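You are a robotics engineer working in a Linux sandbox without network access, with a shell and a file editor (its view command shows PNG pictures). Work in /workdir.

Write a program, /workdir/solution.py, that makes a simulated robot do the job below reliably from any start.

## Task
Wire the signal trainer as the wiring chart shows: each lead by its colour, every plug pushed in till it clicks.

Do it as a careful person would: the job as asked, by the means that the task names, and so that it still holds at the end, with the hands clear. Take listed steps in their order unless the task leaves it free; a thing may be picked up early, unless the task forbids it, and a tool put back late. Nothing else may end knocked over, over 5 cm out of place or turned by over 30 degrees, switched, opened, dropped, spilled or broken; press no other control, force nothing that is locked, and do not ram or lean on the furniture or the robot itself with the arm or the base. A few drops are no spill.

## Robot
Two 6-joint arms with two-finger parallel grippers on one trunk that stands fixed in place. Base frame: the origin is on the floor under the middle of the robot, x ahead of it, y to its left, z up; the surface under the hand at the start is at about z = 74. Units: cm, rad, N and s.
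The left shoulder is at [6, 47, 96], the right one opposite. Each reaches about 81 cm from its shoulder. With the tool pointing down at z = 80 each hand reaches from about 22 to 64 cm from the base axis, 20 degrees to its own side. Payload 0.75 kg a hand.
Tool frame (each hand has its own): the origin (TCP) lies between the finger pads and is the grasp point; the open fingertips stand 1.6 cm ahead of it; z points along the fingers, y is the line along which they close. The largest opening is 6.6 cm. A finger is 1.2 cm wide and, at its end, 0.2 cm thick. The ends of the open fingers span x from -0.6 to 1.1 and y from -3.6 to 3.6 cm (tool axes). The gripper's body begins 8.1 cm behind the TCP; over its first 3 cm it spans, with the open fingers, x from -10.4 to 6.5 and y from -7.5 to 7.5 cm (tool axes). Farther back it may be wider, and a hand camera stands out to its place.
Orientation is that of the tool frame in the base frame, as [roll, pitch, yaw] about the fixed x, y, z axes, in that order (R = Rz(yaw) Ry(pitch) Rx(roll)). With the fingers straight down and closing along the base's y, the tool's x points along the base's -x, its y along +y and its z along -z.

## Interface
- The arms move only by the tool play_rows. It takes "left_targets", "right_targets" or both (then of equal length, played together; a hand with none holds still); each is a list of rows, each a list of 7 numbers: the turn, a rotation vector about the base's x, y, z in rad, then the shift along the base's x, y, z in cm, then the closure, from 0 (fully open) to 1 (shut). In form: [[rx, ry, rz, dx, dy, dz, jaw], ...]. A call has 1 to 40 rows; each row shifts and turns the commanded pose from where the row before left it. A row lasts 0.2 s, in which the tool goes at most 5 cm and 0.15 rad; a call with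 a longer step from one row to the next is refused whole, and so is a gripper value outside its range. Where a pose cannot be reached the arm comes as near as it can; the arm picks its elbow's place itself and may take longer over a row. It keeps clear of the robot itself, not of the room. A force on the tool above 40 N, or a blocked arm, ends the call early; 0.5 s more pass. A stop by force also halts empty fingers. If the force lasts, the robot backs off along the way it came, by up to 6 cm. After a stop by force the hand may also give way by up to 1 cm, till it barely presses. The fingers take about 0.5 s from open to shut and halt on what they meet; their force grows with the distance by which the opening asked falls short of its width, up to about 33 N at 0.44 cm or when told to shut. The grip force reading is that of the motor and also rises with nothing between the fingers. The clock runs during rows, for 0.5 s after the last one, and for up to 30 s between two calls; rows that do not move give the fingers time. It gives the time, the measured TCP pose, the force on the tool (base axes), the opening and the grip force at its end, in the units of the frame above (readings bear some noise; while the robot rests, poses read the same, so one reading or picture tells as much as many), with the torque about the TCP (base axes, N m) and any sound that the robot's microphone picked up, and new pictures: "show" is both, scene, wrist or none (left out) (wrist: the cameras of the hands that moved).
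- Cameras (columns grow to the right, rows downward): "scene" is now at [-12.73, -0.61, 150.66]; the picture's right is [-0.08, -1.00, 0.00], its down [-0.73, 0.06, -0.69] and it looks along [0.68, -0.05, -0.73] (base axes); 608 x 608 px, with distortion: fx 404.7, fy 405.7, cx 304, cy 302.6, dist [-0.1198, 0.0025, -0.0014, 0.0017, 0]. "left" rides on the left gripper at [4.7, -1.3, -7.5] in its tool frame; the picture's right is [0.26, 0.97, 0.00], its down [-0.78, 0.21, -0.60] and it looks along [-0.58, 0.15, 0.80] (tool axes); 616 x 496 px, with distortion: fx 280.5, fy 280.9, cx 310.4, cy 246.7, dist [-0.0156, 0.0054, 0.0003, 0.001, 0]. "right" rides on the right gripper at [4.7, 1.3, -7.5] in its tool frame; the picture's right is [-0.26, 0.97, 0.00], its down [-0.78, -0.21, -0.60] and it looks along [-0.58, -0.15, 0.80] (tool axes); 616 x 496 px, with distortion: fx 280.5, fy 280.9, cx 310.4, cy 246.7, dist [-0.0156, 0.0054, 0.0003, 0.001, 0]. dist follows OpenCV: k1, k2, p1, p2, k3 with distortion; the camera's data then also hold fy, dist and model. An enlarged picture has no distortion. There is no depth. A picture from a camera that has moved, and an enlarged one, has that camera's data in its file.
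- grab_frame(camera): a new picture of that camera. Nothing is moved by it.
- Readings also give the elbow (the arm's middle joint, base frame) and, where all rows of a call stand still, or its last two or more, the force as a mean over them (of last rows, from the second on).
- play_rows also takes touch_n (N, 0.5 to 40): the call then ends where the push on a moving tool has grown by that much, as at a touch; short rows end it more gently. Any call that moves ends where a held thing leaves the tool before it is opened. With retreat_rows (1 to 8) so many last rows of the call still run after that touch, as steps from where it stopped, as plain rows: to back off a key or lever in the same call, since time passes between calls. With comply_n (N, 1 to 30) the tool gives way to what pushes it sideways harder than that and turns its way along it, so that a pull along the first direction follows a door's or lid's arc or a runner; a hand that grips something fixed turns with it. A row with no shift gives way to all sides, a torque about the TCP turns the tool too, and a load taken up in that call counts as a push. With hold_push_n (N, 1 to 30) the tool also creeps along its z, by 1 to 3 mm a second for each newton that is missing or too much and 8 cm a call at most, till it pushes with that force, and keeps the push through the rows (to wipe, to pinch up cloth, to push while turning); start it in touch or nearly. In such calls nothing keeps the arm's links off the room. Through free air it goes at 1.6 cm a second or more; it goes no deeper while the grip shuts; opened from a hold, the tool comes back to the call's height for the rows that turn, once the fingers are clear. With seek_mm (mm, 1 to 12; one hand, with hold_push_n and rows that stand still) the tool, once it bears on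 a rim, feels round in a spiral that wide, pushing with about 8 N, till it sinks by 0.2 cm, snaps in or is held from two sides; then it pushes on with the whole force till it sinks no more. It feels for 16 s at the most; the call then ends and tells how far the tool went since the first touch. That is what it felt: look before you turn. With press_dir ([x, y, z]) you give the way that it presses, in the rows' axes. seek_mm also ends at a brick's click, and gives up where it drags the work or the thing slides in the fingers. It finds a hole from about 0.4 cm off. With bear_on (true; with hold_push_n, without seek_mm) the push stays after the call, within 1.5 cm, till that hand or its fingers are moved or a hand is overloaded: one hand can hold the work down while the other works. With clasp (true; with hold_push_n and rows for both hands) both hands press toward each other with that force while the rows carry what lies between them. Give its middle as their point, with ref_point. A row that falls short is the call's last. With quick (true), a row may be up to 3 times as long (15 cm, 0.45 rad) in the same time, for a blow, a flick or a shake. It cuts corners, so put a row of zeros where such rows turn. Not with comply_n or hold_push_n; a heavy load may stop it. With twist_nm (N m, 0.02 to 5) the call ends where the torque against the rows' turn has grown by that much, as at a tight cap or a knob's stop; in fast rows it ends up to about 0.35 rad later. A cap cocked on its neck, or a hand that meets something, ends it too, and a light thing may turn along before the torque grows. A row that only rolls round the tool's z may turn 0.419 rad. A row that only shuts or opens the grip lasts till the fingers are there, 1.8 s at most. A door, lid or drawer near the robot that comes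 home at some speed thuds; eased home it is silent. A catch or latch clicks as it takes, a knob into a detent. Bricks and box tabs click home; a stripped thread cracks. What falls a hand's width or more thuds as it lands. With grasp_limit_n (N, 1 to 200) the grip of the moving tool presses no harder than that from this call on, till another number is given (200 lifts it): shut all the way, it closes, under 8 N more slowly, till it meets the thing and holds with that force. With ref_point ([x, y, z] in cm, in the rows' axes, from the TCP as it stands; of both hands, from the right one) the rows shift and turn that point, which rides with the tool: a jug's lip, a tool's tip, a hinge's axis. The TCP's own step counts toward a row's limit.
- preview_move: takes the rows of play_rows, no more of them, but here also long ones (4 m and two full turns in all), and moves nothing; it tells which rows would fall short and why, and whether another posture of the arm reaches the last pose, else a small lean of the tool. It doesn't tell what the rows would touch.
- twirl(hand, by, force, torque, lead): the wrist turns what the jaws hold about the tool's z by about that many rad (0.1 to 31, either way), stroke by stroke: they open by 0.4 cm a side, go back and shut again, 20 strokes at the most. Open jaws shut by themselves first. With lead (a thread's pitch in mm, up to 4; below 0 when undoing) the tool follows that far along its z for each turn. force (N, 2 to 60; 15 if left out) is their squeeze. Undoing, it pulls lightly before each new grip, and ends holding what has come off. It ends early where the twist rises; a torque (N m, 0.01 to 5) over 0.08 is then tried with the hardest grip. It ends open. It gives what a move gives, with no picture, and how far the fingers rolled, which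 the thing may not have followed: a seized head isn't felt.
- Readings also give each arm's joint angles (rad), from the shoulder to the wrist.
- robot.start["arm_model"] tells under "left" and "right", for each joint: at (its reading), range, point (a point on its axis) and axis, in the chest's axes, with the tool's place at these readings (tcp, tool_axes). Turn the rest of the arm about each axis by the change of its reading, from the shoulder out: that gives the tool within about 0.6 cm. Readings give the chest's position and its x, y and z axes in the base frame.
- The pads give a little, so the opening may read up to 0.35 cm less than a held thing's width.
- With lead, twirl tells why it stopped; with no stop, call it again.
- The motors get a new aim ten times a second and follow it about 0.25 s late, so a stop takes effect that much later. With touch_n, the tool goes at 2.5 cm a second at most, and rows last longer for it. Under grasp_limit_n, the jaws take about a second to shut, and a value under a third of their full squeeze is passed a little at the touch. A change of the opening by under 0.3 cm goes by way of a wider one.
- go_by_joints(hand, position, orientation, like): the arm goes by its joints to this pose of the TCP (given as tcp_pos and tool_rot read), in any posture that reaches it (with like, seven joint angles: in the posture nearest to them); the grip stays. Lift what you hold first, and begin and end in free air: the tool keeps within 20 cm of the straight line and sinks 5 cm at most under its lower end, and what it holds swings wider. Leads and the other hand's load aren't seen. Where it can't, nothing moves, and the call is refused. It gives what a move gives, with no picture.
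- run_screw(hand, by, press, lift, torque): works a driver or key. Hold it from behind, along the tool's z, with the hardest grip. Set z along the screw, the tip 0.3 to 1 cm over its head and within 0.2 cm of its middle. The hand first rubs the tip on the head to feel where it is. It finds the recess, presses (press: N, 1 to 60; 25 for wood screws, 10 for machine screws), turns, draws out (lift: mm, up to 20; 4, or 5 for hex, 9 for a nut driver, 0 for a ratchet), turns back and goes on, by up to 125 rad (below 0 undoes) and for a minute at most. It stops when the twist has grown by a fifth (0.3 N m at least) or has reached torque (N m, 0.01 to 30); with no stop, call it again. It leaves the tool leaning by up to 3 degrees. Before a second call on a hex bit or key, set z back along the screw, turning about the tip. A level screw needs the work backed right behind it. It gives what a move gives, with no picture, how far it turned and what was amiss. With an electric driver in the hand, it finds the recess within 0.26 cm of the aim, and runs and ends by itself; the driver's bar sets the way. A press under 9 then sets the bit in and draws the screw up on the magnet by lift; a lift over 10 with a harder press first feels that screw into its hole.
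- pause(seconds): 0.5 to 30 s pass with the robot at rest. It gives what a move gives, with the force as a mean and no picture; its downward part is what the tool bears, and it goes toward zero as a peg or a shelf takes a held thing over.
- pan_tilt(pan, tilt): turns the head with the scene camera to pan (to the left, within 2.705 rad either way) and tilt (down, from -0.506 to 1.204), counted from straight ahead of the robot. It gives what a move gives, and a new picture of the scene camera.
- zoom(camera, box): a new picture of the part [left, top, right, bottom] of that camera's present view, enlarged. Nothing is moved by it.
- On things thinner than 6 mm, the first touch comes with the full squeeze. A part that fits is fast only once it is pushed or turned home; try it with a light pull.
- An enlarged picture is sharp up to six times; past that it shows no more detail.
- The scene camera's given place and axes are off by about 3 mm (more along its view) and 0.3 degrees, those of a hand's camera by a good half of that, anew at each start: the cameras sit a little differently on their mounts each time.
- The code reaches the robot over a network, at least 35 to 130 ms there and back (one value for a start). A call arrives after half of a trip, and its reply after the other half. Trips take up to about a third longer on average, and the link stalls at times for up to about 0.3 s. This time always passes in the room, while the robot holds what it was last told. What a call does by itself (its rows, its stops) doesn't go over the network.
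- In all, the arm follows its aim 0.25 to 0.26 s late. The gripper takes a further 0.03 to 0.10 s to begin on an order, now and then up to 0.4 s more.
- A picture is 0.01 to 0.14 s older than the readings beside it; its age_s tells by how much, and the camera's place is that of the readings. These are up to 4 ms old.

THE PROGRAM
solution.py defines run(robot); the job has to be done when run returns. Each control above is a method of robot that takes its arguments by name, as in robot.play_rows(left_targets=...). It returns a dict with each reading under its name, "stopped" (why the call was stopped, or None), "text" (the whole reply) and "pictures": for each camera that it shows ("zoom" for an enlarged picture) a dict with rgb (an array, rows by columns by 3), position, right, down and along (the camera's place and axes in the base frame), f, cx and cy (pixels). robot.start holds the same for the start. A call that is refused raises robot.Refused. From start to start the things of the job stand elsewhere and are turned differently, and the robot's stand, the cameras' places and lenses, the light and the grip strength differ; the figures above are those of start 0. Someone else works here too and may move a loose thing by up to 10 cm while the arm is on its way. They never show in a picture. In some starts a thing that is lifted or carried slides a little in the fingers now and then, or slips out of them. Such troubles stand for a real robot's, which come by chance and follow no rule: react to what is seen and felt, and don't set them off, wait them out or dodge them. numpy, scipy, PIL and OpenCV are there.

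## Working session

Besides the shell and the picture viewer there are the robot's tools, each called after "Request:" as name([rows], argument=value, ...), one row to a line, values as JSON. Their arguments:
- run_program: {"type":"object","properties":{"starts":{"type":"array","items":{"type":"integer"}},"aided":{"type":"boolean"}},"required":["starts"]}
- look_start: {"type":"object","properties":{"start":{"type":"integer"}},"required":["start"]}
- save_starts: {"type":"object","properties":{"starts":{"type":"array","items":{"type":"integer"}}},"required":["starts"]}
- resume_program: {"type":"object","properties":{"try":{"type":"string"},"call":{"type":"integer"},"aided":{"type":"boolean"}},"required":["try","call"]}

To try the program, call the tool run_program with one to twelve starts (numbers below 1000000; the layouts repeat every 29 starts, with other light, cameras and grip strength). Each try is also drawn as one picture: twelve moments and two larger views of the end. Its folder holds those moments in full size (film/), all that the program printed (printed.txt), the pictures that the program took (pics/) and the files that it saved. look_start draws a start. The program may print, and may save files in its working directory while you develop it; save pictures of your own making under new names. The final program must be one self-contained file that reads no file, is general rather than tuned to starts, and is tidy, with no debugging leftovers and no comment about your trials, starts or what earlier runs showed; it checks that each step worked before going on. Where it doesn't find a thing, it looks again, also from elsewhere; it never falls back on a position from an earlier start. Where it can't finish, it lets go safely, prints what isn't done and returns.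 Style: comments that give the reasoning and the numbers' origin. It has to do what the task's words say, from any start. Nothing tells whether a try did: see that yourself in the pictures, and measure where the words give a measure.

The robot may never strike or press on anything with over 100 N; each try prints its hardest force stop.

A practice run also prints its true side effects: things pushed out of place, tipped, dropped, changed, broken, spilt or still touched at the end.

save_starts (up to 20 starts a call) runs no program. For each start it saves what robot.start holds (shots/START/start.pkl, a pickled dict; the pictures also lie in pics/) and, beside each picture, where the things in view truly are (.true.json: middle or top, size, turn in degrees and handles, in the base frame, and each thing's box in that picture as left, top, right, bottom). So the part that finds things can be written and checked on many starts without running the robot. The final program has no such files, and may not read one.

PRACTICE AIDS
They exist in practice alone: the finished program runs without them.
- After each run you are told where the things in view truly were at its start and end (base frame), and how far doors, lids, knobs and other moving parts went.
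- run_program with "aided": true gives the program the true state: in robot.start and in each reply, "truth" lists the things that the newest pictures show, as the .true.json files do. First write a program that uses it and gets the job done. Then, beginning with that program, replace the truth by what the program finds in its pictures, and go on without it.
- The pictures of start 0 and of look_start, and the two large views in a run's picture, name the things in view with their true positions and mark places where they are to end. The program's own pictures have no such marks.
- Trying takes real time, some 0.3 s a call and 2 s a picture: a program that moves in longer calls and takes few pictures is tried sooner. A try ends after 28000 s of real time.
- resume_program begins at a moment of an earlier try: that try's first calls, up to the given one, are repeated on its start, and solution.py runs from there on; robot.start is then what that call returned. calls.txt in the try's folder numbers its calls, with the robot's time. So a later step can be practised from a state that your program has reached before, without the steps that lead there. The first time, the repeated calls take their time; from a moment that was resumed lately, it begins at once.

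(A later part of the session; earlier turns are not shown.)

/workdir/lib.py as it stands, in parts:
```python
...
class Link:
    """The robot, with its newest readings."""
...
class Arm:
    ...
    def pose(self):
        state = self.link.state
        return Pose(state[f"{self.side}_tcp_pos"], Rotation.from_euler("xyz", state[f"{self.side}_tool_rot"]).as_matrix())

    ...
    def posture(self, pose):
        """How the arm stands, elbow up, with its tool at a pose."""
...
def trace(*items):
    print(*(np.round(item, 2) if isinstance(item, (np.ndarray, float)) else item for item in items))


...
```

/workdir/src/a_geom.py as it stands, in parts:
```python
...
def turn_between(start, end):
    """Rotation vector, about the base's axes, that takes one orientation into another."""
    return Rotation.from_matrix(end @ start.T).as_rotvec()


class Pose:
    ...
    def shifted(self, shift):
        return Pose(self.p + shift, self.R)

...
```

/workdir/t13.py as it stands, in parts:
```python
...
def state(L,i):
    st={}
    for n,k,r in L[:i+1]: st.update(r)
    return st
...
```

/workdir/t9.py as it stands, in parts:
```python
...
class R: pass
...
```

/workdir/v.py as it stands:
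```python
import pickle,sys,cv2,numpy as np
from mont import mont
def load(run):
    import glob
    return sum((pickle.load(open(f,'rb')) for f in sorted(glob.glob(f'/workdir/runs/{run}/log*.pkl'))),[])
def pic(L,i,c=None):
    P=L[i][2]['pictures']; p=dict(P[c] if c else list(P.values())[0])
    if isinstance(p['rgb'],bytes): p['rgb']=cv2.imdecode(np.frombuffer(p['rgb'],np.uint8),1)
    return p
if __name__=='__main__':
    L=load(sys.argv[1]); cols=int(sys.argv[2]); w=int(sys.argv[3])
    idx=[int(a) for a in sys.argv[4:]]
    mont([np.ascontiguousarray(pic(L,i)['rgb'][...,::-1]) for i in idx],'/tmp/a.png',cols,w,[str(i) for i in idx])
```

Request:
run_program(starts=[0,1,2,3,4,16], aided=true)

```text
start 0: the program ran to its end; ended at 1348 s after 738 calls; force stops 12, the hardest at 40 N; side effects: none; picture: runs/012_start0/film.png
truly, at the start (base frame, cm): yellow lead middle [25.0, 0.9, 74.3]; yellow plug middle [22.6, 22.8, 74.6], turned -44.0 degrees; yellow plug middle [27.0, -21.0, 74.6], turned -46.0 degrees; black lead middle [41.3, 6.7, 74.3]; black plug middle [39.9, 28.5, 74.6], turned -33.0 degrees; black plug middle [39.4, -15.3, 74.6], turned -46.0 degrees; red lead middle [35.7, -9.4, 74.3]; red plug middle [35.5, 12.6, 74.6], turned -93.0 degrees; red plug middle [35.6, -31.4, 74.6], turned -51.0 degrees; green lead middle [46.6, -12.0, 74.3]; green plug middle [45.0, 9.6, 74.6], turned -81.0 degrees; green plug middle [44.3, -33.8, 74.6], turned -79.0 degrees; blue lead middle [48.7, -4.8, 74.4]; blue plug middle [52.3, 15.7, 74.6], turned -155.0 degrees; blue plug middle [42.6, -25.2, 74.6], turned -172.0 degrees; flat card box lid flap middle [40.5, 37.2, 74.1], turned to 0.0 degrees (shut 90.0, open 0.0)
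truly, at the end (base frame, cm): yellow lead middle [36.9, -7.3, 75.7]; yellow plug middle [17.5, -11.3, 74.2], turned 78.0 degrees; yellow plug middle [52.5, 4.2, 77.6], turned -90.0 degrees; black lead middle [41.5, -18.5, 76.0]; black plug middle [52.5, -18.4, 77.6], turned -90.0 degrees; black plug middle [52.5, -24.9, 77.6], turned 91.0 degrees; red lead middle [42.0, 5.8, 75.9]; red plug middle [39.1, 13.2, 74.9], turned -4.0 degrees; red plug middle [52.3, -0.2, 77.6], turned -90.0 degrees; green lead middle [44.8, -16.2, 76.1]; green plug middle [52.5, -9.5, 77.6], turned 90.0 degrees; green plug middle [52.4, -31.1, 77.6], turned 91.0 degrees; blue lead middle [43.2, 3.2, 75.8]; blue plug middle [52.5, 16.9, 77.6], turned -89.0 degrees; blue plug middle [52.5, -4.7, 77.6], turned -92.0 degrees; flat card box right lid wing middle [29.8, 46.7, 74.1], turned to 0.0 degrees (shut 90.0, open 0.0)
truly, parts that move: flat card box lid flap turns from 90 (shut) to 0 (open) degrees: 0 at the start, 0 to 0 on the way, 0 at the end; flat card box right lid wing turns from 90 (shut) to 0 (open) degrees: 0 at the start, 0 to 0 on the way, 0 at the end
Setback: the blue plug does not go in.
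Setback: the fingers closed to 1.4 cm on the blue plug.
Setback: the left hand was stopped: stopped in row 3 (left hand): the force on the tool passed its limit at 40 N (the readings are from after the stop); the commanded pose is now the measured one.
Setback: the fingers closed to 0.02 cm on the blue plug.
Setback: the fingers closed to 1.44 cm on the blue plug.
Setback: the red plug does not go in.
Setback: the left hand was stopped: stopped in row 3 (left hand): the force on the tool passed its limit at 40 N (the readings are from after the stop); the commanded pose is now the measured one.
Setback: the blue plug does not go in.
Setback: the fingers closed to 0.0 cm on the blue plug.
Setback: the left hand was stopped: stopped in row 3 (left hand): the force on the tool passed its limit at 40 N (the readings are from after the stop); the commanded pose is now the measured one.
Setback: the red plug does not go in.
Setback: the red plug does not go in.
Setback: the left hand was stopped: stopped in row 3 (left hand): the force on the tool passed its limit at 40 N (the readings are from after the stop); the commanded pose is now the measured one.

start 1: the program ran to its end; ended at 1779 s after 1069 calls; force stops 33, the hardest at 59 N; side effects: none; picture: runs/012_start1/film.png
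truly, at the start (base frame, cm): yellow lead middle [25.7, -2.5, 74.3]; yellow plug middle [27.6, 19.5, 74.6], turned -55.0 degrees; yellow plug middle [23.5, -24.3, 74.6], turned -57.0 degrees; black lead middle [37.1, -6.7, 74.3]; black plug middle [31.6, 14.4, 74.6], turned -37.0 degrees; black plug middle [40.2, -28.4, 74.6], turned -55.0 degrees; red lead middle [35.9, -5.6, 74.4]; red plug middle [36.2, 15.9, 74.6], turned 29.0 degrees; red plug middle [33.5, -27.2, 74.6], turned -147.0 degrees; green lead middle [45.8, 10.1, 74.3]; green plug middle [47.1, 32.1, 74.6], turned -61.0 degrees; green plug middle [44.2, -11.8, 74.6], turned -57.0 degrees; blue lead middle [50.2, -7.4, 74.3]; blue plug middle [50.6, 14.6, 74.6], turned -51.0 degrees; blue plug middle [51.6, -29.3, 74.6], turned -56.0 degrees; flat card box lid flap middle [40.5, 42.2, 74.1], turned to 0.0 degrees (shut 90.0, open 0.0)
truly, at the end (base frame, cm): yellow lead middle [34.5, 6.4, 75.2]; yellow plug middle [52.5, 15.7, 77.6], turned 87.0 degrees; yellow plug middle [25.7, -12.1, 74.6], turned -18.0 degrees; black lead middle [41.4, 6.1, 74.4]; black plug middle [26.3, 19.7, 74.6], turned -61.0 degrees; black plug middle [43.2, -13.0, 74.6], turned -28.0 degrees; red lead middle [38.2, 17.7, 75.3]; red plug middle [52.5, 28.1, 77.6], turned 88.0 degrees; red plug middle [44.4, 4.3, 74.6], turned 104.0 degrees; green lead middle [38.2, -16.8, 75.7]; green plug middle [44.6, -5.0, 74.9], turned -176.0 degrees; green plug middle [52.5, -26.1, 77.6], turned 89.0 degrees; blue lead middle [37.9, 12.1, 75.0]; blue plug middle [52.4, 21.9, 77.6], turned 88.0 degrees; blue plug middle [44.3, -0.2, 74.6], turned 75.0 degrees; solenoid coil middle [37.7, -39.8, 76.1], turned -93.0 degrees
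truly, parts that move: flat card box lid flap turns from 90 (shut) to 0 (open) degrees: 0 at the start, 0 to 0 on the way, 0 at the end; flat card box right lid wing turns from 90 (shut) to 0 (open) degrees: 0 at the start, 0 to 0 on the way, 0 at the end
Setback: the blue plug does not go in.
Setback: the green plug does not go in.
Setback: the right hand was stopped: stopped in row 1 (right hand): the force on the tool passed its limit at 47 N (the readings are from after the stop); the commanded pose is now the measured one.
Setback: the right hand was stopped: stopped in row 1 (right hand): the force on the tool passed its limit at 40 N (the readings are from after the stop); the commanded pose is now the measured one.
Setback: the right hand was stopped: stopped in row 1 (right hand): the force on the tool passed its limit at 40 N (the readings are from after the stop); the commanded pose is now the measured one.
Setback: the right hand was stopped: stopped in row 1 (right hand): the force on the tool passed its limit at 40 N (the readings are from after the stop); the commanded pose is now the measured one.
Setback: the blue plug does not go in.
Setback: the green plug does not go in.
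Setback: the blue plug does not go in.
Setback: the green plug does not go in.
Setback: the blue plug does not go in.
Setback: the right hand was stopped: stopped in row 1 (right hand): the force on the tool passed its limit at 59 N (the readings are from after the stop); the commanded pose is now the measured one.
Setback: the green plug does not go in.
Setback: the green plug does not go in.
Setback: the blue plug does not go in.
Setback: the right hand was stopped: stopped in row 1 (right hand): the force on the tool passed its limit at 51 N (the readings are from after the stop); the commanded pose is now the measured one.
Setback: the right hand was stopped: stopped in row 4 (right hand): the force on the tool passed its limit at 40 N (the readings are from after the stop); the commanded pose is now the measured one.
Setback: the socket does not show where it should.
Setback: the red plug does not go in.
Setback: the red plug does not go in.
Setback: the green plug does not go in.

start 2: the program ran to its end; ended at 1498 s after 878 calls; force stops 27, the hardest at 50 N; side effects: none; picture: runs/012_start2/film.png
truly, at the start (base frame, cm): yellow lead middle [27.3, -5.5, 74.3]; yellow plug middle [22.8, 16.0, 74.6], turned -38.0 degrees; yellow plug middle [31.5, -27.1, 74.6], turned -41.0 degrees; black lead middle [32.2, 10.1, 74.3]; black plug middle [34.0, 32.1, 74.6], turned -60.0 degrees; black plug middle [30.1, -11.8, 74.6], turned -63.0 degrees; red lead middle [37.4, -5.4, 74.3]; red plug middle [35.1, 16.6, 74.6], turned -177.0 degrees; red plug middle [40.2, -27.2, 74.6], turned -4.0 degrees; green lead middle [44.4, -8.4, 74.3]; green plug middle [40.4, 13.2, 74.6], turned -53.0 degrees; green plug middle [48.1, -30.1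, 74.6], turned -50.0 degrees; blue lead middle [47.5, 6.7, 74.3]; blue plug middle [45.6, 28.6, 74.6], turned -58.0 degrees; blue plug middle [49.1, -15.3, 74.6], turned -62.0 degrees; solenoid coil middle [37.7, -39.8, 76.1], turned -93.0 degrees
truly, at the end (base frame, cm): yellow lead middle [25.8, -5.7, 74.3]; yellow plug middle [22.6, 16.1, 74.6], turned 67.0 degrees; yellow plug middle [31.5, -27.0, 74.6], turned 129.0 degrees; black lead middle [37.5, -7.3, 75.2]; black plug middle [31.2, 13.1, 74.6], turned 94.0 degrees; black plug middle [52.5, -19.9, 77.6], turned 92.0 degrees; red lead middle [31.2, 1.1, 74.9]; red plug middle [34.4, 13.6, 74.7], turned 137.0 degrees; red plug middle [43.6, 6.2, 74.6], turned 135.0 degrees; green lead middle [37.8, -17.7, 75.1]; green plug middle [43.3, -4.1, 74.7], turned -167.0 degrees; green plug middle [52.5, -26.1, 77.6], turned 92.0 degrees; blue lead middle [36.7, 10.4, 74.6]; blue plug middle [47.0, 27.7, 74.6], turned -41.0 degrees; blue plug middle [43.6, -0.4, 74.9], turned -87.0 degrees; solenoid coil middle [37.7, -39.8, 76.1], turned -93.0 degrees
truly, parts that move: flat card box right lid wing turns from 90 (shut) to 0 (open) degrees: 0 at the start, 0 to 0 on the way, 0 at the end; flat card box lid flap turns from 90 (shut) to 0 (open) degrees: 0 at the start, 0 to 0 on the way, 0 at the end
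go in.
Setback: the left hand was stopped: stopped in row 1 (left hand): the force on the tool passed its limit at 40 N (the readings are from after the stop); the commanded pose is now the measured one.
Setback: the left hand was stopped: stopped in row 1 (left hand): the force on the tool passed its limit at 41 N (the readings are from after the stop); the commanded pose is now the measured one.
Setback: the left hand was stopped: stopped in row 1 (left hand): the force on the tool passed its limit at 44 N (the readings are from after the stop); the commanded pose is now the measured one.
Setback: the left hand was stopped: stopped in row 1 (left hand): the force on the tool passed its limit at 42 N (the readings are from after the stop); the commanded pose is now the measured one.
Setback: the left hand was stopped: stopped in row 1 (left hand): the force on the tool passed its limit at 44 N (the readings are from after the stop); the commanded pose is now the measured one.
Setback: the fingers closed to 1.69 cm on the blue plug.
Setback: the right hand was stopped: stopped in row 1 (right hand): the force on the tool passed its limit at 40 N (the readings are from after the stop); the commanded pose is now the measured one.
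Setback: the red plug does not go in.
Setback: the left hand was stopped: stopped in row 1 (left hand): the force on the tool passed its limit at 40 N (the readings are from after the stop); the commanded pose is now the measured one.
Setback: the left hand was stopped: stopped in row 1 (left hand): the force on the tool passed its limit at 40 N (the readings are from after the stop); the commanded pose is now the measured one.
Setback: the left hand was stopped: stopped in row 1 (left hand): the force on the tool passed its limit at 50 N (the readings are from after the stop); the commanded pose is now the measured one.
Setback: the fingers closed to 0.01 cm on the blue plug.
Setback: the blue plug does not go in.
Setback: the red plug does not go in.
Setback: the left hand was stopped: stopped in row 1 (left hand): the force on the tool passed its limit at 40 N (the readings are from after the stop); the commanded pose is now the measured one.
Setback: the green plug does not go in.
Setback: the red plug does not go in.
Setback: the fingers closed to 0.0 cm on the green plug.
Setback: the green plug does not go in.
Setback: the blue plug does not go in.
Setback: the red plug does not go in.
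Setback: the green plug does not go in.

start 3: the program ran to its end; ended at 1475 s after 903 calls; force stops 18, the hardest at 42 N; side effects: none; picture: runs/012_start3/film.png
truly, at the start (base frame, cm): yellow lead middle [24.2, 9.9, 74.3]; yellow plug middle [22.7, 31.9, 74.6], turned -46.0 degrees; yellow plug middle [25.3, -12.0, 74.6], turned -49.0 degrees; black lead middle [27.7, -3.6, 74.3]; black plug middle [27.3, 18.4, 74.6], turned -63.0 degrees; black plug middle [27.8, -25.6, 74.6], turned -59.0 degrees; red lead middle [36.4, -0.3, 74.3]; red plug middle [34.8, 21.7, 74.6], turned -89.0 degrees; red plug middle [37.6, -22.2, 74.6], turned -48.0 degrees; green lead middle [52.3, 12.7, 74.3]; green plug middle [53.6, 34.7, 74.6], turned -67.0 degrees; green plug middle [50.6, -9.2, 74.6], turned -64.0 degrees; blue lead middle [47.8, 1.0, 74.3]; blue plug middle [50.5, 22.8, 74.6], turned -70.0 degrees; blue plug middle [44.8, -20.8, 74.6], turned -74.0 degrees; solenoid coil middle [37.7, -39.8, 76.1], turned -93.0 degrees
truly, at the end (base frame, cm): yellow lead middle [35.2, 4.4, 75.3]; yellow plug middle [52.5, 15.7, 77.6], turned 92.0 degrees; yellow plug middle [24.8, -14.2, 74.6], turned 26.0 degrees; black lead middle [40.8, -17.9, 75.9]; black plug middle [52.5, -13.5, 77.6], turned -97.0 degrees; black plug middle [52.4, -19.9, 77.6], turned 92.0 degrees; red lead middle [42.1, 15.8, 75.9]; red plug middle [52.5, 28.1, 77.6], turned 88.0 degrees; red plug middle [52.5, 4.8, 77.6], turned 93.0 degrees; green lead middle [41.6, -15.1, 75.8]; green plug middle [52.5, -4.5, 77.6], turned -89.0 degrees; green plug middle [52.5, -26.1, 77.6], turned -90.0 degrees; blue lead middle [37.4, 11.9, 74.9]; blue plug middle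 [52.5, 21.9, 77.6], turned 88.0 degrees; blue plug middle [42.8, 0.2, 74.6], turned -50.0 degrees; solenoid coil middle [37.7, -39.8, 76.1], turned -93.0 degrees
truly, parts that move: flat card box right lid wing turns from 90 (shut) to 0 (open) degrees: 0 at the start, 0 to 0 on the way, 0 at the end; flat card box lid flap turns from 90 (shut) to 0 (open) degrees: 0 at the start, 0 to 0 on the way, 0 at the end
Setback: the left hand was stopped: stopped in row 1 (left hand): the force on the tool passed its limit at 40 N (the readings are from after the stop); the commanded pose is now the measured one.
Setback: the right hand was stopped: stopped in row 1 (right hand): the force on the tool passed its limit at 40 N (the readings are from after the stop); the commanded pose is now the measured one.
Setback: the green plug does not go in.
Setback: the blue plug does not go in.
Setback: the blue plug does not go in.
Setback: the right hand was stopped: stopped in row 1 (right hand): the force on the tool passed its limit at 42 N (the readings are from after the stop); the commanded pose is now the measured one.
Setback: the left hand was stopped: stopped in row 1 (left hand): the force on the tool passed its limit at 40 N (the readings are from after the stop); the commanded pose is now the measured one.
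Setback: the green plug does not go in.
Setback: the red plug does not go in.
Setback: the right hand was stopped: stopped in row 1 (right hand): the force on the tool passed its limit at 40 N (the readings are from after the stop); the commanded pose is now the measured one.
Setback: the left hand was stopped: stopped in row 1 (left hand): the force on the tool passed its limit at 40 N (the readings are from after the stop); the commanded pose is now the measured one.
Setback: the left hand was stopped: stopped in row 1 (left hand): the force on the tool passed its limit at 40 N (the readings are from after the stop); the commanded pose is now the measured one.
Setback: the black plug does not go in.
Setback: the blue plug does not go in.
Setback: the blue plug does not go in.
Setback: the fingers closed to 1.45 cm on the yellow plug.

start 4: the program ran to its end; ended at 1267 s after 650 calls; force stops 6, the hardest at 43 N; side effects: none; picture: runs/012_start4/film.png
truly, at the start (base frame, cm): yellow lead middle [24.3, 6.7, 74.3]; yellow plug middle [22.4, 28.6, 74.6], turned -45.0 degrees; yellow plug middle [25.9, -15.2, 74.6], turned -48.0 degrees; black lead middle [29.8, -2.5, 74.3]; black plug middle [31.6, 19.4, 74.6], turned -68.0 degrees; black plug middle [27.8, -24.4, 74.6], turned -65.0 degrees; red lead middle [46.9, -3.2, 74.3]; red plug middle [44.9, 18.6, 74.6], turned 160.0 degrees; red plug middle [48.2, -25.1, 74.6], turned -52.0 degrees; green lead middle [47.2, 11.9, 74.4]; green plug middle [52.8, 33.1, 74.6], turned -170.0 degrees; green plug middle [42.2, -9.3, 74.6], turned -8.0 degrees; blue lead middle [47.4, 17.3, 74.5]; blue plug middle [49.2, 39.0, 74.6], turned -168.0 degrees; blue plug middle [48.8, -4.7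, 74.6], turned -39.0 degrees; solenoid coil middle [37.7, -34.8, 76.1], turned -93.0 degrees
truly, at the end (base frame, cm): yellow lead middle [24.3, 6.7, 74.3]; yellow plug middle [22.4, 28.6, 74.6], turned -37.0 degrees; yellow plug middle [25.9, -15.2, 74.6], turned -42.0 degrees; black lead middle [37.3, -3.2, 75.0]; black plug middle [31.4, 17.1, 74.6], turned 26.0 degrees; black plug middle [52.5, -14.9, 77.6], turned 93.0 degrees; red lead middle [45.0, 9.9, 75.3]; red plug middle [43.8, 23.9, 74.8], turned 164.0 degrees; red plug middle [52.4, 9.8, 77.5], turned 90.0 degrees; green lead middle [49.2, 12.4, 74.4]; green plug middle [52.6, 34.2, 74.6], turned 172.0 degrees; green plug middle [46.0, -9.4, 74.6], turned -138.0 degrees; blue lead middle [32.8, 5.2, 74.7]; blue plug middle [43.4, 10.2, 74.6], turned -98.0 degrees; blue plug middle [44.5, 6.4, 74.9], turned -76.0 degrees; silencer middle [32.0, -50.5, 77.4], turned 90.0 degrees
truly, parts that move: flat card box lid flap turns from 90 (shut) to 0 (open) degrees: 0 at the start, 0 to 0 on the way, 0 at the end
Setback: the blue plug does not go in.
Setback: the fingers closed to 1.39 cm on the green plug.
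Setback: the blue plug does not go in.
Setback: the left hand was stopped: stopped in row 1 (left hand): the force on the tool passed its limit at 40 N (the readings are from after the stop); the commanded pose is now the measured one.
Setback: the right hand was stopped: stopped in row 1 (right hand): the force on the tool passed its limit at 43 N (the readings are from after the stop); the commanded pose is now the measured one.
Setback: the blue plug does not go in.
Setback: the fingers closed to 1.45 cm on the green plug.
Setback: the socket does not show where it should.
Setback: the blue plug does not go in.
Setback: the fingers closed to 1.46 cm on the green plug.
Setback: the blue plug does not go in.

start 16: the program ran to its end; ended at 1312 s after 778 calls; force stops 10, the hardest at 58 N; side effects: patch yellow a on the floor; picture: runs/012_start16/film.png
truly, at the start (base frame, cm): yellow lead middle [27.4, -24.1, 74.3]; yellow plug middle [26.5, -2.1, 74.6], turned -48.0 degrees; yellow plug middle [28.0, -46.0, 74.6], turned -50.0 degrees; black lead middle [39.4, -18.4, 74.4]; black plug middle [31.2, 1.6, 74.6], turned -21.0 degrees; black plug middle [43.4, -39.9, 74.6], turned -33.0 degrees; red lead middle [35.1, -13.1, 74.3]; red plug middle [35.5, 8.7, 74.6], turned -87.0 degrees; red plug middle [33.6, -34.9, 74.6], turned -65.0 degrees; green lead middle [46.6, 0.6, 74.3]; green plug middle [40.4, 21.7, 74.6], turned -47.0 degrees; green plug middle [52.5, -20.6, 74.6], turned -44.0 degrees; blue lead middle [48.3, -19.3, 74.3]; blue plug middle [45.2, 2.5, 74.6], turned -55.0 degrees; blue plug middle [51.0, -41.1, 74.6], turned -59.0 degrees; solenoid coil middle [37.7, -49.8, 76.1], turned -93.0 degrees
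truly, at the end (base frame, cm): yellow lead middle [29.8, 0.6, 2.1]; yellow plug middle [16.5, 3.2, 5.3], turned 129.0 degrees; black lead middle [35.2, -15.4, 74.4]; black plug middle [34.7, 6.0, 74.8], turned 156.0 degrees; black plug middle [44.4, -31.7, 74.8], turned -20.0 degrees; red lead middle [40.7, 5.2, 75.1]; red plug middle [52.5, 18.1, 77.6], turned 87.0 degrees; red plug middle [48.2, -8.3, 74.7], turned -31.0 degrees; green lead middle [37.8, -19.1, 75.0]; green plug middle [52.5, -14.5, 77.6], turned -92.0 degrees; green plug middle [42.7, -33.1, 74.6], turned 37.0 degrees; blue lead middle [37.3, -5.6, 74.8]; blue plug middle [36.6, 11.6, 74.6], turned -19.0 degrees; blue plug middle [52.5, -9.7, 77.6], turned -112.0 degrees; flat card box right lid wing middle [29.8, 41.7, 74.1], turned to 0.0 degrees (shut 90.0, open 0.0); solenoid coil middle [37.7, -49.8, 76.1], turned -93.0 degrees
truly, parts that move: flat card box right lid wing turns from 90 (shut) to 0 (open) degrees: 0 at the start, 0 to 0 on the way, 0 at the end; flat card box lid flap turns from 90 (shut) to 0 (open) degrees: 0 at the start, 0 to 0 on the way, 0 at the end
Setback: the fingers closed to 1.4 cm on the blue plug.
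Setback: the fingers closed to 1.36 cm on the blue plug.
Setback: the fingers closed to 1.4 cm on the green plug.
Setback: the fingers closed to 1.47 cm on the green plug.
Setback: the socket does not show where it should.
Setback: the fingers closed to 0.01 cm on the blue plug.
Setback: the fingers closed to 1.69 cm on the blue plug.
Setback: the right hand was stopped: stopped in row 1 (right hand): the force on the tool passed its limit at 58 N (the readings are from after the stop); the commanded pose is now the measured one.
Setback: the red plug does not go in.
Setback: the red plug does not go in.
Setback: the hand's camera does not find the socket.
Setback: the socket does not show where it should.
Setback: the socket does not show where it should.
Setback: the socket does not show where it should.
Setback: the socket does not show where it should.
Setback: the socket does not show where it should.
Setback: the red plug does not go in.
Setback: the socket does not show where it should.
Setback: the yellow plug does not go in.
Setback: the socket does not show where it should.
Setback: the red plug does not go in.
Setback: the socket does not show where it should.
```

```bash
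cd /workdir; grep -v -e seated -e travel -e PLUGS runs/012_start1/trace.txt | cut -c1-150 | sed -n 1,125p
```

```text
[9] {'red': (np.int64(0), np.int64(4)), 'blue': (np.int64(1), np.int64(5)), 'yellow': (np.int64(2), np.int64(3)), 'green': (np.int64(6), np.int64(10))
[11] PLAN Direct blue [51.   14.62 74.65] 80.0 left [1.   0.49 0.35 0.  ] cost 1.89 -5.17 1 -0.17
[13]   seen 0.88 [-0.13  0.74  0.    0.    0.    0.17]
[13]   hover fit [50.63 14.7  74.  ] [-0.2 -0.  86.1] 0.95
[15]   refit [-0.1   0.14  0.41 -1.32  0.86 -0.39] [-1.5  0.8 85.7] 0.95
[18]   refit [ 0.01  0.04  0.03 -0.08  0.26 -0.31] [-1.6  1.1 85.4] 0.77
[18]   grasp miss [ 0.18 -0.08 -0.35]
[20]   gripped 1.21
[23]   socket [-0.84  0.21  0.02 -0.    0.09  2.07]
[25]   refit [ 0.04  0.13  0.4   0.52 -0.48 -0.09] [11.1  0.2  1.5] 0.54
[26]   disc [0.2  0.13 0.05] 1.0 tip [-2.72  0.27 -0.17] [11.1 -0.  -0.9]
[28]   disc [-0.05 -0.07 -0.02] 1.0 tip [-0.81 -0.12  0.41] [ 9.6 -0.8  0.2]
[30]   disc [-0.01 -0.    0.02] 1.0 tip [-0.63 -0.15 -0.07] [ 9.9  0.  -0. ]
[32]   disc [-0.01 -0.07 -0.01] 0.9 tip [-0.21  0.18  0.06] [10.   0.  -0.1]
[33]   enter [0.17 0.01 0.07] [-9.9, 7.1, 1.7]
[34]   enter [ 0.38 -0.02  0.03] [-12.4, 8.7, 6.3]
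[35]   push [ 0.95 -0.11 -0.16] 0.65 [-22.8, 11.8, 11.9] 
[36]   push [ 0.97 -0.12 -0.23] 0.85 [-26.8, 13.1, 12.4] 
[37]   push [ 1.09 -0.12 -0.3 ] 0.95 [-27.7, 14.9, 13.6] 
[38]   push [ 1.29 -0.12 -0.3 ] 0.97 [-28.7, 14.4, 14.4]  snap
[39]   eased [ 1.31 -0.09 -0.28] [-1.4, -3.3, 6.8]  snap
[44] PLAN Direct blue [ 48.38 -13.25  74.65] -80.0 right [ 1.    0.49 -0.35  0.  ] cost 2.75 -5.15 5 -0.35
[46]   seen 0.92 [0. 0. 0. 0. 0. 0.]
[46]   hover fit [ 48.59 -13.26  74.03] [  0.4  -0.1 -80.6] 1.0
[48]   refit [-0.02 -0.25  0.21  1.02  1.79  0.4 ] [  1.4   1.7 -80.2] 0.93
[52]   refit [-0.01  0.   -0.    2.19 -0.21  0.3 ] [  3.6   1.4 -79.9] 0.72
[52]   grasp miss [-0.05 -0.05 -0.45]
[54]   gripped 1.21
[57]   socket [-0.64  0.23 -0.44 -0.    1.09 -3.15]
[59]   refit [ 0.17  0.25  0.27  1.43 -2.38  0.75] [21.9 -1.9 -2.6] 0.58
[60]   disc [ 0.01 -0.3   0.25] 1.0 tip [-2.18  0.77  0.86] [21.9 -3.3  0.6]
[62]   disc [-0.01  0.07  0.09] 0.99 tip [-0.94 -0.3   0.08] [20.  -0.2 -0.2]
[64]   disc [-0.01 -0.    0.01] 0.94 tip [-0.64  0.01 -0.18] [19.9  0.1 -0.1]
[66]   disc [-0.01  0.01  0.  ] 0.82 tip [-0.22 -0.06 -0.03] [19.9  0.1 -0.1]
[67]   enter [0.31 0.07 0.06] [-13.9, -15.0, 4.4]
[68]   push [ 0.85  0.22 -0.08] 0.75 [-21.5, -20.1, 9.3] 
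[69]   push [ 0.92  0.28 -0.24] 0.9 [-23.6, -23.6, 9.9] 
[70]   push [ 0.95  0.3  -0.36] 1.09 [-26.6, -25.7, 10.7] 
[71]   push stopped the right hand was stopped: stopped in row 1 (right hand): the force on the tool
[72]   eased [ 0.96  0.3  -0.43] [-4.8, -5.2, 0.4] 
[74]   refit [-0.09  0.02  0.04 -0.84 -4.52  0.48] [19.6 -3.1 -4. ] 0.57
[75]   disc [ 0.02 -0.11 -0.07] 0.97 tip [-2.48  0.29  0.65] [19.7 -4.5 -0.7]
[77]   disc [-0.04  0.12  0.08] 0.96 tip [-0.94 -0.27  0.19] [19.9 -0.3 -0.4]
[79]   disc [-0.03  0.01  0.02] 0.93 tip [-0.67  0.05 -0.1 ] [20.   0.1 -0.3]
[81]   disc [-0.02  0.01 -0.  ] 0.76 tip [-0.18  0.03 -0.08] [20.  -0.2  0.3]
[82]   enter [ 0.16  0.11 -0.06] [-12.0, -13.6, 2.7]
[83]   enter [ 0.2   0.11 -0.07] [-13.0, -14.1, 2.5]
[84]   push [ 0.86  0.23 -0.11] 0.74 [-22.1, -20.5, 7.9] 
[85]   push [ 0.87  0.3  -0.23] 0.95 [-24.3, -22.8, 9.3] 
[86]   push [ 0.92  0.37 -0.35] 1.12 [-27.1, -24.3, 10.2] 
[87]   push stopped the right hand was stopped: stopped in row 1 (right hand): the force on the tool
[88]   eased [ 0.94  0.36 -0.43] [-1.8, -2.9, 0.7] 
[90]   refit [-0.03 -0.03  0.09  0.18 -5.59 -0.18] [20.2 -3.8 -4.8] 0.61
[91]   disc [ 0.04 -0.1  -0.05] 0.96 tip [-2.41  0.22  0.57] [20.2 -5.1 -1.5]
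[93]   disc [-0.06  0.1   0.08] 0.94 tip [-0.96 -0.34  0.21] [20.4 -0.6 -0.6]
[95]   disc [-0.06  0.01 -0.02] 0.56 tip [-0.58  0.13 -0.01] [20.3  0.   0.1]
[97]   disc [0.01 0.01 0.01] 0.51 tip [-0.31 -0.02 -0.05] [19.9  0.4 -0.1]
[98]   enter [0.2  0.06 0.01] [-14.3, -14.7, 2.3]
[99]   push [ 0.89  0.22 -0.1 ] 0.71 [-24.1, -21.8, 8.5] 
[100]   push [ 0.94  0.25 -0.18] 0.88 [-25.3, -23.4, 9.0] 
[101]   push [ 0.94  0.26 -0.22] 1.1 [-27.3, -24.3, 8.8] 
[102]   push [ 0.98  0.32 -0.39] 1.28 [-28.3, -26.0, 10.5] 
[103]   push stopped the right hand was stopped: stopped in row 1 (right hand): the force on the tool
[104]   eased [ 0.99  0.32 -0.45] [4.6, 4.0, 1.2] 
[105] SETBACK the blue plug does not go in
[111] PLAN Direct green [47.25 32.12 74.65] 90.0 left [1.   0.49 0.   0.  ] cost 1.96 -4.88 6 0.44
[113]   seen 0.88 [-0.25  0.37  0.    0.    0.    0.  ]
[113]   hover fit [46.97 31.98 73.77] [ 1.3  0.  87.9] 0.91
[115]   refit [-0.01  0.07  0.62 -0.27  0.91 -0.08] [ 1.   0.9 87.9] 0.89
[118]   refit [-0.   -0.04  0.03 -3.64  0.12 -0.09] [-2.7  1.1 87.8] 0.72
[118]   grasp miss [-0.12 -0.05 -0.33]
[120]   gripped 1.19
[123]   socket [-0.68  0.28 -0.09  0.    1.33  1.75]
[125]   refit [ 0.17  0.15 -0.08 -2.56 -0.55  1.67] [-28.1   1.4   3.3] 0.58
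[126]   disc [0.09 0.09 0.  ] 0.98 tip [-2.21 -0.34  0.11] [-28.1  -0.1   1.3]
[128]   disc [-0.04 -0.06  0.05] 0.99 tip [-0.83  0.23 -0.05] [-25.    0.2   0.5]
[130]   disc [-0.01  0.02  0.01] 0.98 tip [-0.67 -0.06  0.03] [-24.8  -0.1  -0.2]
[132]   disc [-0.01 -0.04  0.01] 0.86 tip [-0.17  0.08  0.01] [-24.9  -0.1  -0.1]
[133]   enter [ 0.32 -0.06 -0.08] [-13.8, 16.5, 3.9]
[134]   push [ 0.93 -0.19 -0.23] 0.67 [-22.1, 23.5, 9.3] 
[135]   push [ 0.96 -0.26 -0.34] 0.86 [-24.6, 26.4, 9.3] 
[136]   push [ 0.97 -0.29 -0.44] 1.07 [-25.6, 27.6, 10.7] 
[137]   push stopped the left hand was stopped: stopped in row 1 (left hand): the force on the tool p
[138]   eased [ 1.01 -0.25 -0.54] [3.4, -4.4, 2.6] 
[140]   refit [-0.09 -0.02  0.13  0.25 -2.71 -3.41] [-24.4  -2.3  -0.7] 0.57
[141]   disc [ 0.03  0.13 -0.04] 0.99 tip [-2.66 -0.38  0.41] [-24.3  -3.8  -2.7]
[143]   disc [-0.07 -0.13  0.04] 0.97 tip [-0.77  0.27  0.53] [-25.4  -0.8   0.2]
[145]   disc [ 0.04 -0.01  0.02] 0.96 tip [-0.61 -0.06 -0.13] [-25.1   0.2  -0. ]
[147]   disc [-0.03 -0.02 -0.01] 0.85 tip [-0.27  0.04  0.08] [-25.    0.    0.1]
[148]   enter [ 0.19 -0.1  -0.01] [-14.6, 15.6, 3.5]
[149]   push [ 0.8  -0.29 -0.17] 0.8 [-23.2, 24.6, 9.4] 
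[150]   push [ 0.81 -0.35 -0.29] 1.01 [-25.1, 27.6, 9.2] 
[151]   push stopped the left hand was stopped: stopped in row 1 (left hand): the force on the tool p
[152]   eased [ 0.85 -0.36 -0.37] [3.3, -4.1, 2.9] 
[154]   refit [-0.02 -0.02 -0.    1.07 -3.67 -0.46] [-23.7  -1.8   2.4] 0.57
[155]   disc [ 0.02  0.1  -0.04] 0.96 tip [-2.47 -0.38  0.36] [-23.7  -3.4   0.5]
[157]   disc [-0.01 -0.09  0.04] 0.97 tip [-0.9   0.32  0.48] [-25.5  -0.9   0.3]
[159]   disc [-0.02 -0.01 -0.01] 0.95 tip [-0.59  0.04  0.05] [-25.    0.4   0. ]
[161]   disc [-0.04 -0.    0.03] 0.89 tip [-0.26 -0.   -0.12] [-25.    0.2   0.1]
[162]   enter [ 0.15 -0.19 -0.14] [-14.2, 15.9, 2.8]
[163]   enter [ 0.18 -0.22 -0.14] [-15.2, 17.3, 2.0]
[164]   push [ 0.78 -0.33 -0.16] 0.82 [-23.7, 22.5, 8.3] 
[165]   push [ 0.85 -0.42 -0.27] 0.97 [-26.4, 27.2, 8.6] 
[166]   push stopped the left hand was stopped: stopped in row 1 (left hand): the force on the tool p
[167]   eased [ 0.88 -0.44 -0.39] [10.6, -11.4, 2.3] 
[168] SETBACK the green plug does not go in
[174] PLAN Direct green [ 47.5  -12.    74.65] -60.0 right [ 1.    0.49 -0.17  0.  ] cost 1.3 -5.55 10 0.17
[176]   seen 0.86 [-0.34 -0.09  0.    0.    0.   -0.17]
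[176]   hover fit [ 47.47 -11.65  73.64] [  0.6  -0.3 -69.6] 0.94
[178]   refit [ 0.14 -0.34  0.55  1.34 -0.76 -0.08] [  2.   -1.1 -69.7] 0.6
[181]   refit [ 0.07 -0.05  0.07  0.25  0.27 -0.06] [  2.2  -0.8 -69.7] 0.74
[181]   grasp miss [ 0.19 -0.06 -0.43]
[183]   gripped 1.2
[188]   socket [-0.56 -0.24 -0.55  0.   -0.63 -3.24]
[190]   refit [ 0.15  0.24 -0.09  4.16  0.32  0.59] [-5.9 -0.3 -2.3] 0.62
[191]   disc [-0.11 -0.06  0.3 ] 1.0 tip [-2.    0.05 -0.54] [-5.9  0.1  1.2]
[193]   disc [-0.04 -0.01 -0.01] 1.0 tip [-1.2   0.19 -0.05] [-9.5 -0.1 -0. ]
[195]   disc [-0.02  0.08 -0.  ] 1.0 tip [-0.74 -0.02  0.04] [-10.2   0.   -0. ]
[197]   disc [-0.02  0.04  0.  ] 0.88 tip [-0.09 -0.1  -0.02] [-10.1   0.3   0. ]
[198]   enter [ 0.18 -0.   -0.12] [-8.3, -6.4, 1.9]
[199]   push [ 0.96  0.05 -0.2 ] 0.64 [-20.5, -8.8, 8.5] 
[200]   push [ 1.28  0.09 -0.19] 0.54 [-17.4, -7.8, 8.7]  snap
[201]   eased [ 1.3   0.1  -0.18] [-4.5, 0.9, 6.0]  snap
[206] PLAN Direct black [ 40.5  -28.12  74.65] -90.0 right [1.   0.49 0.   0.  ] cost 0.12 -2.31 9 0.09
[208]   seen 0.7 [-0.12 -0.    0.    0.    0.    0.  ]
```

```bash
cd /workdir; cat > t17.py <<'EOF'
from t9 import *
import re
for s0 in (0,1,2,3,4,16):
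    run=f'012_start{s0}'
    L=load(run); rb=R(); rb.start=L[0][2]; link=Link(rb); arms={s:Arm(link,s) for s in ('left','right')}
    tr=open(f'runs/{run}/trace.txt').read()
    push={int(m) for m in re.findall(r'\[(\d+)\]   push \[',tr)}
    data={'left':[],'right':[]}
    for i,(n,k,r) in enumerate(L[1:],1):
        st0=dict(link.state); before={s:arms[s].pose for s in arms}
        link.state.update(r)
        if i in push and 'heard' not in r:
            s='left' if 'left_targets' in k else 'right'; a=arms[s]
            rows=np.array(k[s+'_targets']); P0=a.posture(before[s]); P1=a.posture(a.pose)
            dl=(a.posture(before[s].shifted(rows[:,3:6].sum(0))).angles-P1.angles)
            def tau(P,pose,st):
                F=-np.array(st[s+'_ft_force']); M=-np.array(st[s+'_wrist_torque'])
                t=np.cross(P.axes,pose.p-P.pivots)@F/100+P.axes@M
                w=np.cross(a.hand*pose.R[:,2],F)/100+M
                return np.r_[t,w@P.axes[1]]
            dt=tau(P1,a.pose,link.state)-tau(P0,before[s],st0)
            drot=-turn_between(before[s].R,a.pose.R)@P1.axes[1]-dl[1]-dl[2]
            data[s].append(np.r_[dl,drot,dt])
    for s in data:
        D=np.array(data[s])
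        if len(D)>3: print(run,s,len(D),'K (ratio of sums)',np.sum(D[:,4:]*np.sign(D[:,4:].sum(0)),0)/np.sum(D[:,:4]*np.sign(D[:,4:].sum(0)),0),'regress',(D[:,4:]**2).sum(0)/(D[:,:4]*D[:,4:]).sum(0),'mean tau',D[:,4:].mean(0))
EOF
python3 t17.py; cat runs/012_start*/trace.txt | grep -B1 'push.*snap' | grep -v '^--' | cut -c1-90 | head -70
```

```text
012_start0 right 19 K (ratio of sums) [ 63.81 547.31 433.66 169.1 ] regress [146.39 577.15 443.12 173.41] mean tau [-0.44 -1.21  1.    1.2 ]
012_start1 left 43 K (ratio of sums) [ 68.4  281.14 243.94 192.87] regress [134.29 348.65 528.3  216.56] mean tau [ 0.36 -0.43  0.81  0.81]
012_start1 right 58 K (ratio of sums) [ 69.4  353.29 294.32 239.07] regress [189.11 524.03 412.1  224.15] mean tau [-0.33 -0.36  0.8   0.7 ]
012_start2 left 14 K (ratio of sums) [ 67.67 166.66 198.54 332.22] regress [156.71 395.28 219.53 502.08] mean tau [ 0.29 -0.31  0.98  0.94]
012_start2 right 44 K (ratio of sums) [ 62.75 397.44 348.98 197.8 ] regress [ 218.26 1767.61  360.28  216.64] mean tau [-0.29 -0.33  0.89  0.88]
012_start3 left 6 K (ratio of sums) [ 58.03 311.75 199.25 279.66] regress [138.83 340.65 271.19 281.14] mean tau [ 0.35 -0.93  1.05  1.08]
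012_start3 right 24 K (ratio of sums) [ 54.48 255.16 226.52 186.89] regress [144.83 274.66 190.82 211.12] mean tau [-0.34 -0.75  0.88  1.  ]
012_start4 left 19 K (ratio of sums) [ 58.27 318.51 349.55 179.48] regress [126.18 507.71 451.09 178.02] mean tau [ 0.3  -0.32  1.05  0.92]
012_start16 right 37 K (ratio of sums) [ 78.48 365.88 281.75 209.26] regress [136.46 413.75 341.47 232.87] mean tau [-0.39 -0.56  0.69  0.76]
[139]   enter [ 0.2   0.04 -0.07] [-10.5, -5.6, 3.9]
[140]   push [ 1.27  0.12 -0.14] 0.33 [-19.0, -7.1, 8.2]  snap
[184]   push [ 0.97  0.08 -0.1 ] 0.63 [-21.4, -11.7, 11.0] 
[185]   push [ 1.35  0.09 -0.11] 0.47 [-20.5, -10.2, 10.7]  snap
[356]   push [ 0.95  0.1  -0.01] 0.65 [-21.3, -21.2, 9.5] 
[357]   push [ 1.33  0.09 -0.01] 0.49 [-20.7, -20.4, 8.9]  snap
[398]   push [ 1.14  0.17 -0.04] 0.46 [-22.2, -23.7, 8.7] 
[399]   push [ 1.33  0.18 -0.04] 0.49 [-22.0, -24.5, 8.1]  snap
[493]   push [ 1.06  0.1  -0.01] 0.54 [-19.0, -10.8, 9.5] 
[494]   push [ 1.36  0.1  -0.02] 0.46 [-19.7, -11.7, 10.0]  snap
[605]   push [ 1.24 -0.01 -0.04] 0.58 [-18.5, 12.3, 9.3] 
[606]   push [ 1.47 -0.02 -0.05] 0.57 [-20.4, 13.1, 9.8]  snap
[651]   push [ 1.11  0.12 -0.03] 0.49 [-18.8, -13.6, 9.8] 
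[652]   push [ 1.35  0.15 -0.05] 0.47 [-22.8, -17.8, 9.7]  snap
[703]   enter [0.38 0.05 0.06] [-16.1, -17.0, 4.8]
[704]   push [1.2  0.13 0.04] 0.4 [-24.5, -23.6, 11.1]  snap
[37]   push [ 1.09 -0.12 -0.3 ] 0.95 [-27.7, 14.9, 13.6] 
[38]   push [ 1.29 -0.12 -0.3 ] 0.97 [-28.7, 14.4, 14.4]  snap
[199]   push [ 0.96  0.05 -0.2 ] 0.64 [-20.5, -8.8, 8.5] 
[200]   push [ 1.28  0.09 -0.19] 0.54 [-17.4, -7.8, 8.7]  snap
[240]   enter [ 0.28 -0.06  0.01] [-10.7, 6.1, 3.5]
[241]   push [ 1.28 -0.12  0.  ] 0.32 [-17.6, 6.7, 9.3]  snap
[556]   push [ 1.11 -0.08 -0.01] 0.49 [-16.9, 11.5, 9.6] 
[557]   push [ 1.38 -0.1  -0.02] 0.44 [-20.3, 14.6, 9.3]  snap
[97]   push [ 1.11  0.3  -0.04] 0.93 [-19.9, -14.6, 10.4] 
[98]   push [ 1.33  0.31 -0.02] 0.93 [-24.9, -19.7, 13.3]  snap
[572]   push [1.14 0.29 0.03] 0.46 [-16.3, -9.6, 10.8] 
[573]   push [ 1.3   0.28 -0.01] 0.52 [-21.1, -13.2, 12.5]  snap
[664]   push [ 0.92 -0.22  0.02] 0.68 [-22.2, 13.0, 10.6] 
[665]   push [ 1.24 -0.23  0.01] 0.58 [-19.1, 10.6, 9.0]  snap
[49]   push [ 1.18 -0.14 -0.15] 0.42 [-21.7, -10.6, 11.2] 
[50]   push [ 1.47 -0.15 -0.14] 0.35 [-23.2, -11.9, 12.2]  snap
[342]   push [ 1.1   0.   -0.25] 0.72 [-21.9, -13.3, 10.3] 
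[343]   push [ 1.45 -0.02 -0.23] 0.59 [-22.9, -13.4, 10.1]  snap
[60]   enter [ 0.23  0.01 -0.01] [-9.7, 8.2, 3.3]
[61]   push [ 1.26  0.02 -0.05] 0.34 [-17.0, 9.5, 9.2]  snap
[282]   enter [ 0.27  0.08 -0.04] [-10.5, -7.3, 4.2]
[283]   push [ 1.32  0.16 -0.06] 0.28 [-21.6, -10.3, 11.1]  snap
[312]   enter [0.38 0.02 0.02] [-11.2, 6.1, 5.4]
[313]   push [1.36 0.01 0.02] 0.24 [-21.5, 8.7, 11.4]  snap
[425]   push [ 0.93  0.22 -0.11] 0.89 [-23.9, -21.4, 10.5] 
[426]   push [ 1.31  0.24 -0.07] 0.73 [-24.6, -20.9, 10.6]  snap
[518]   push [ 1.12 -0.1  -0.07] 0.48 [-20.6, 18.7, 9.9] 
[519]   push [ 1.38 -0.07 -0.06] 0.44 [-20.6, 18.5, 9.8]  snap
[600]   enter [0.31 0.06 0.02] [-11.4, -6.2, 4.3]
[601]   push [1.27 0.15 0.04] 0.33 [-17.5, -9.5, 9.6]  snap
[710]   push [1.11 0.15 0.07] 0.71 [-16.6, -10.4, 8.9] 
[711]   push [1.36 0.17 0.06] 0.68 [-19.9, -14.5, 9.9]  snap
[898]   enter [ 0.18 -0.03  0.  ] [-17.0, 11.7, 7.1]
[899]   push [1.41 0.01 0.02] 0.19 [-24.0, 16.6, 11.2]  snap
[200]   push [ 0.96 -0.16 -0.01] 0.86 [-24.5, 18.1, 11.2] 
[201]   push [ 1.32 -0.18 -0.05] 0.72 [-24.0, 18.8, 10.7]  snap
[231]   push [ 0.98  0.17 -0.09] 0.62 [-22.1, -15.5, 10.2] 
[232]   push [ 1.33  0.16 -0.08] 0.49 [-20.4, -14.7, 10.2]  snap
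```

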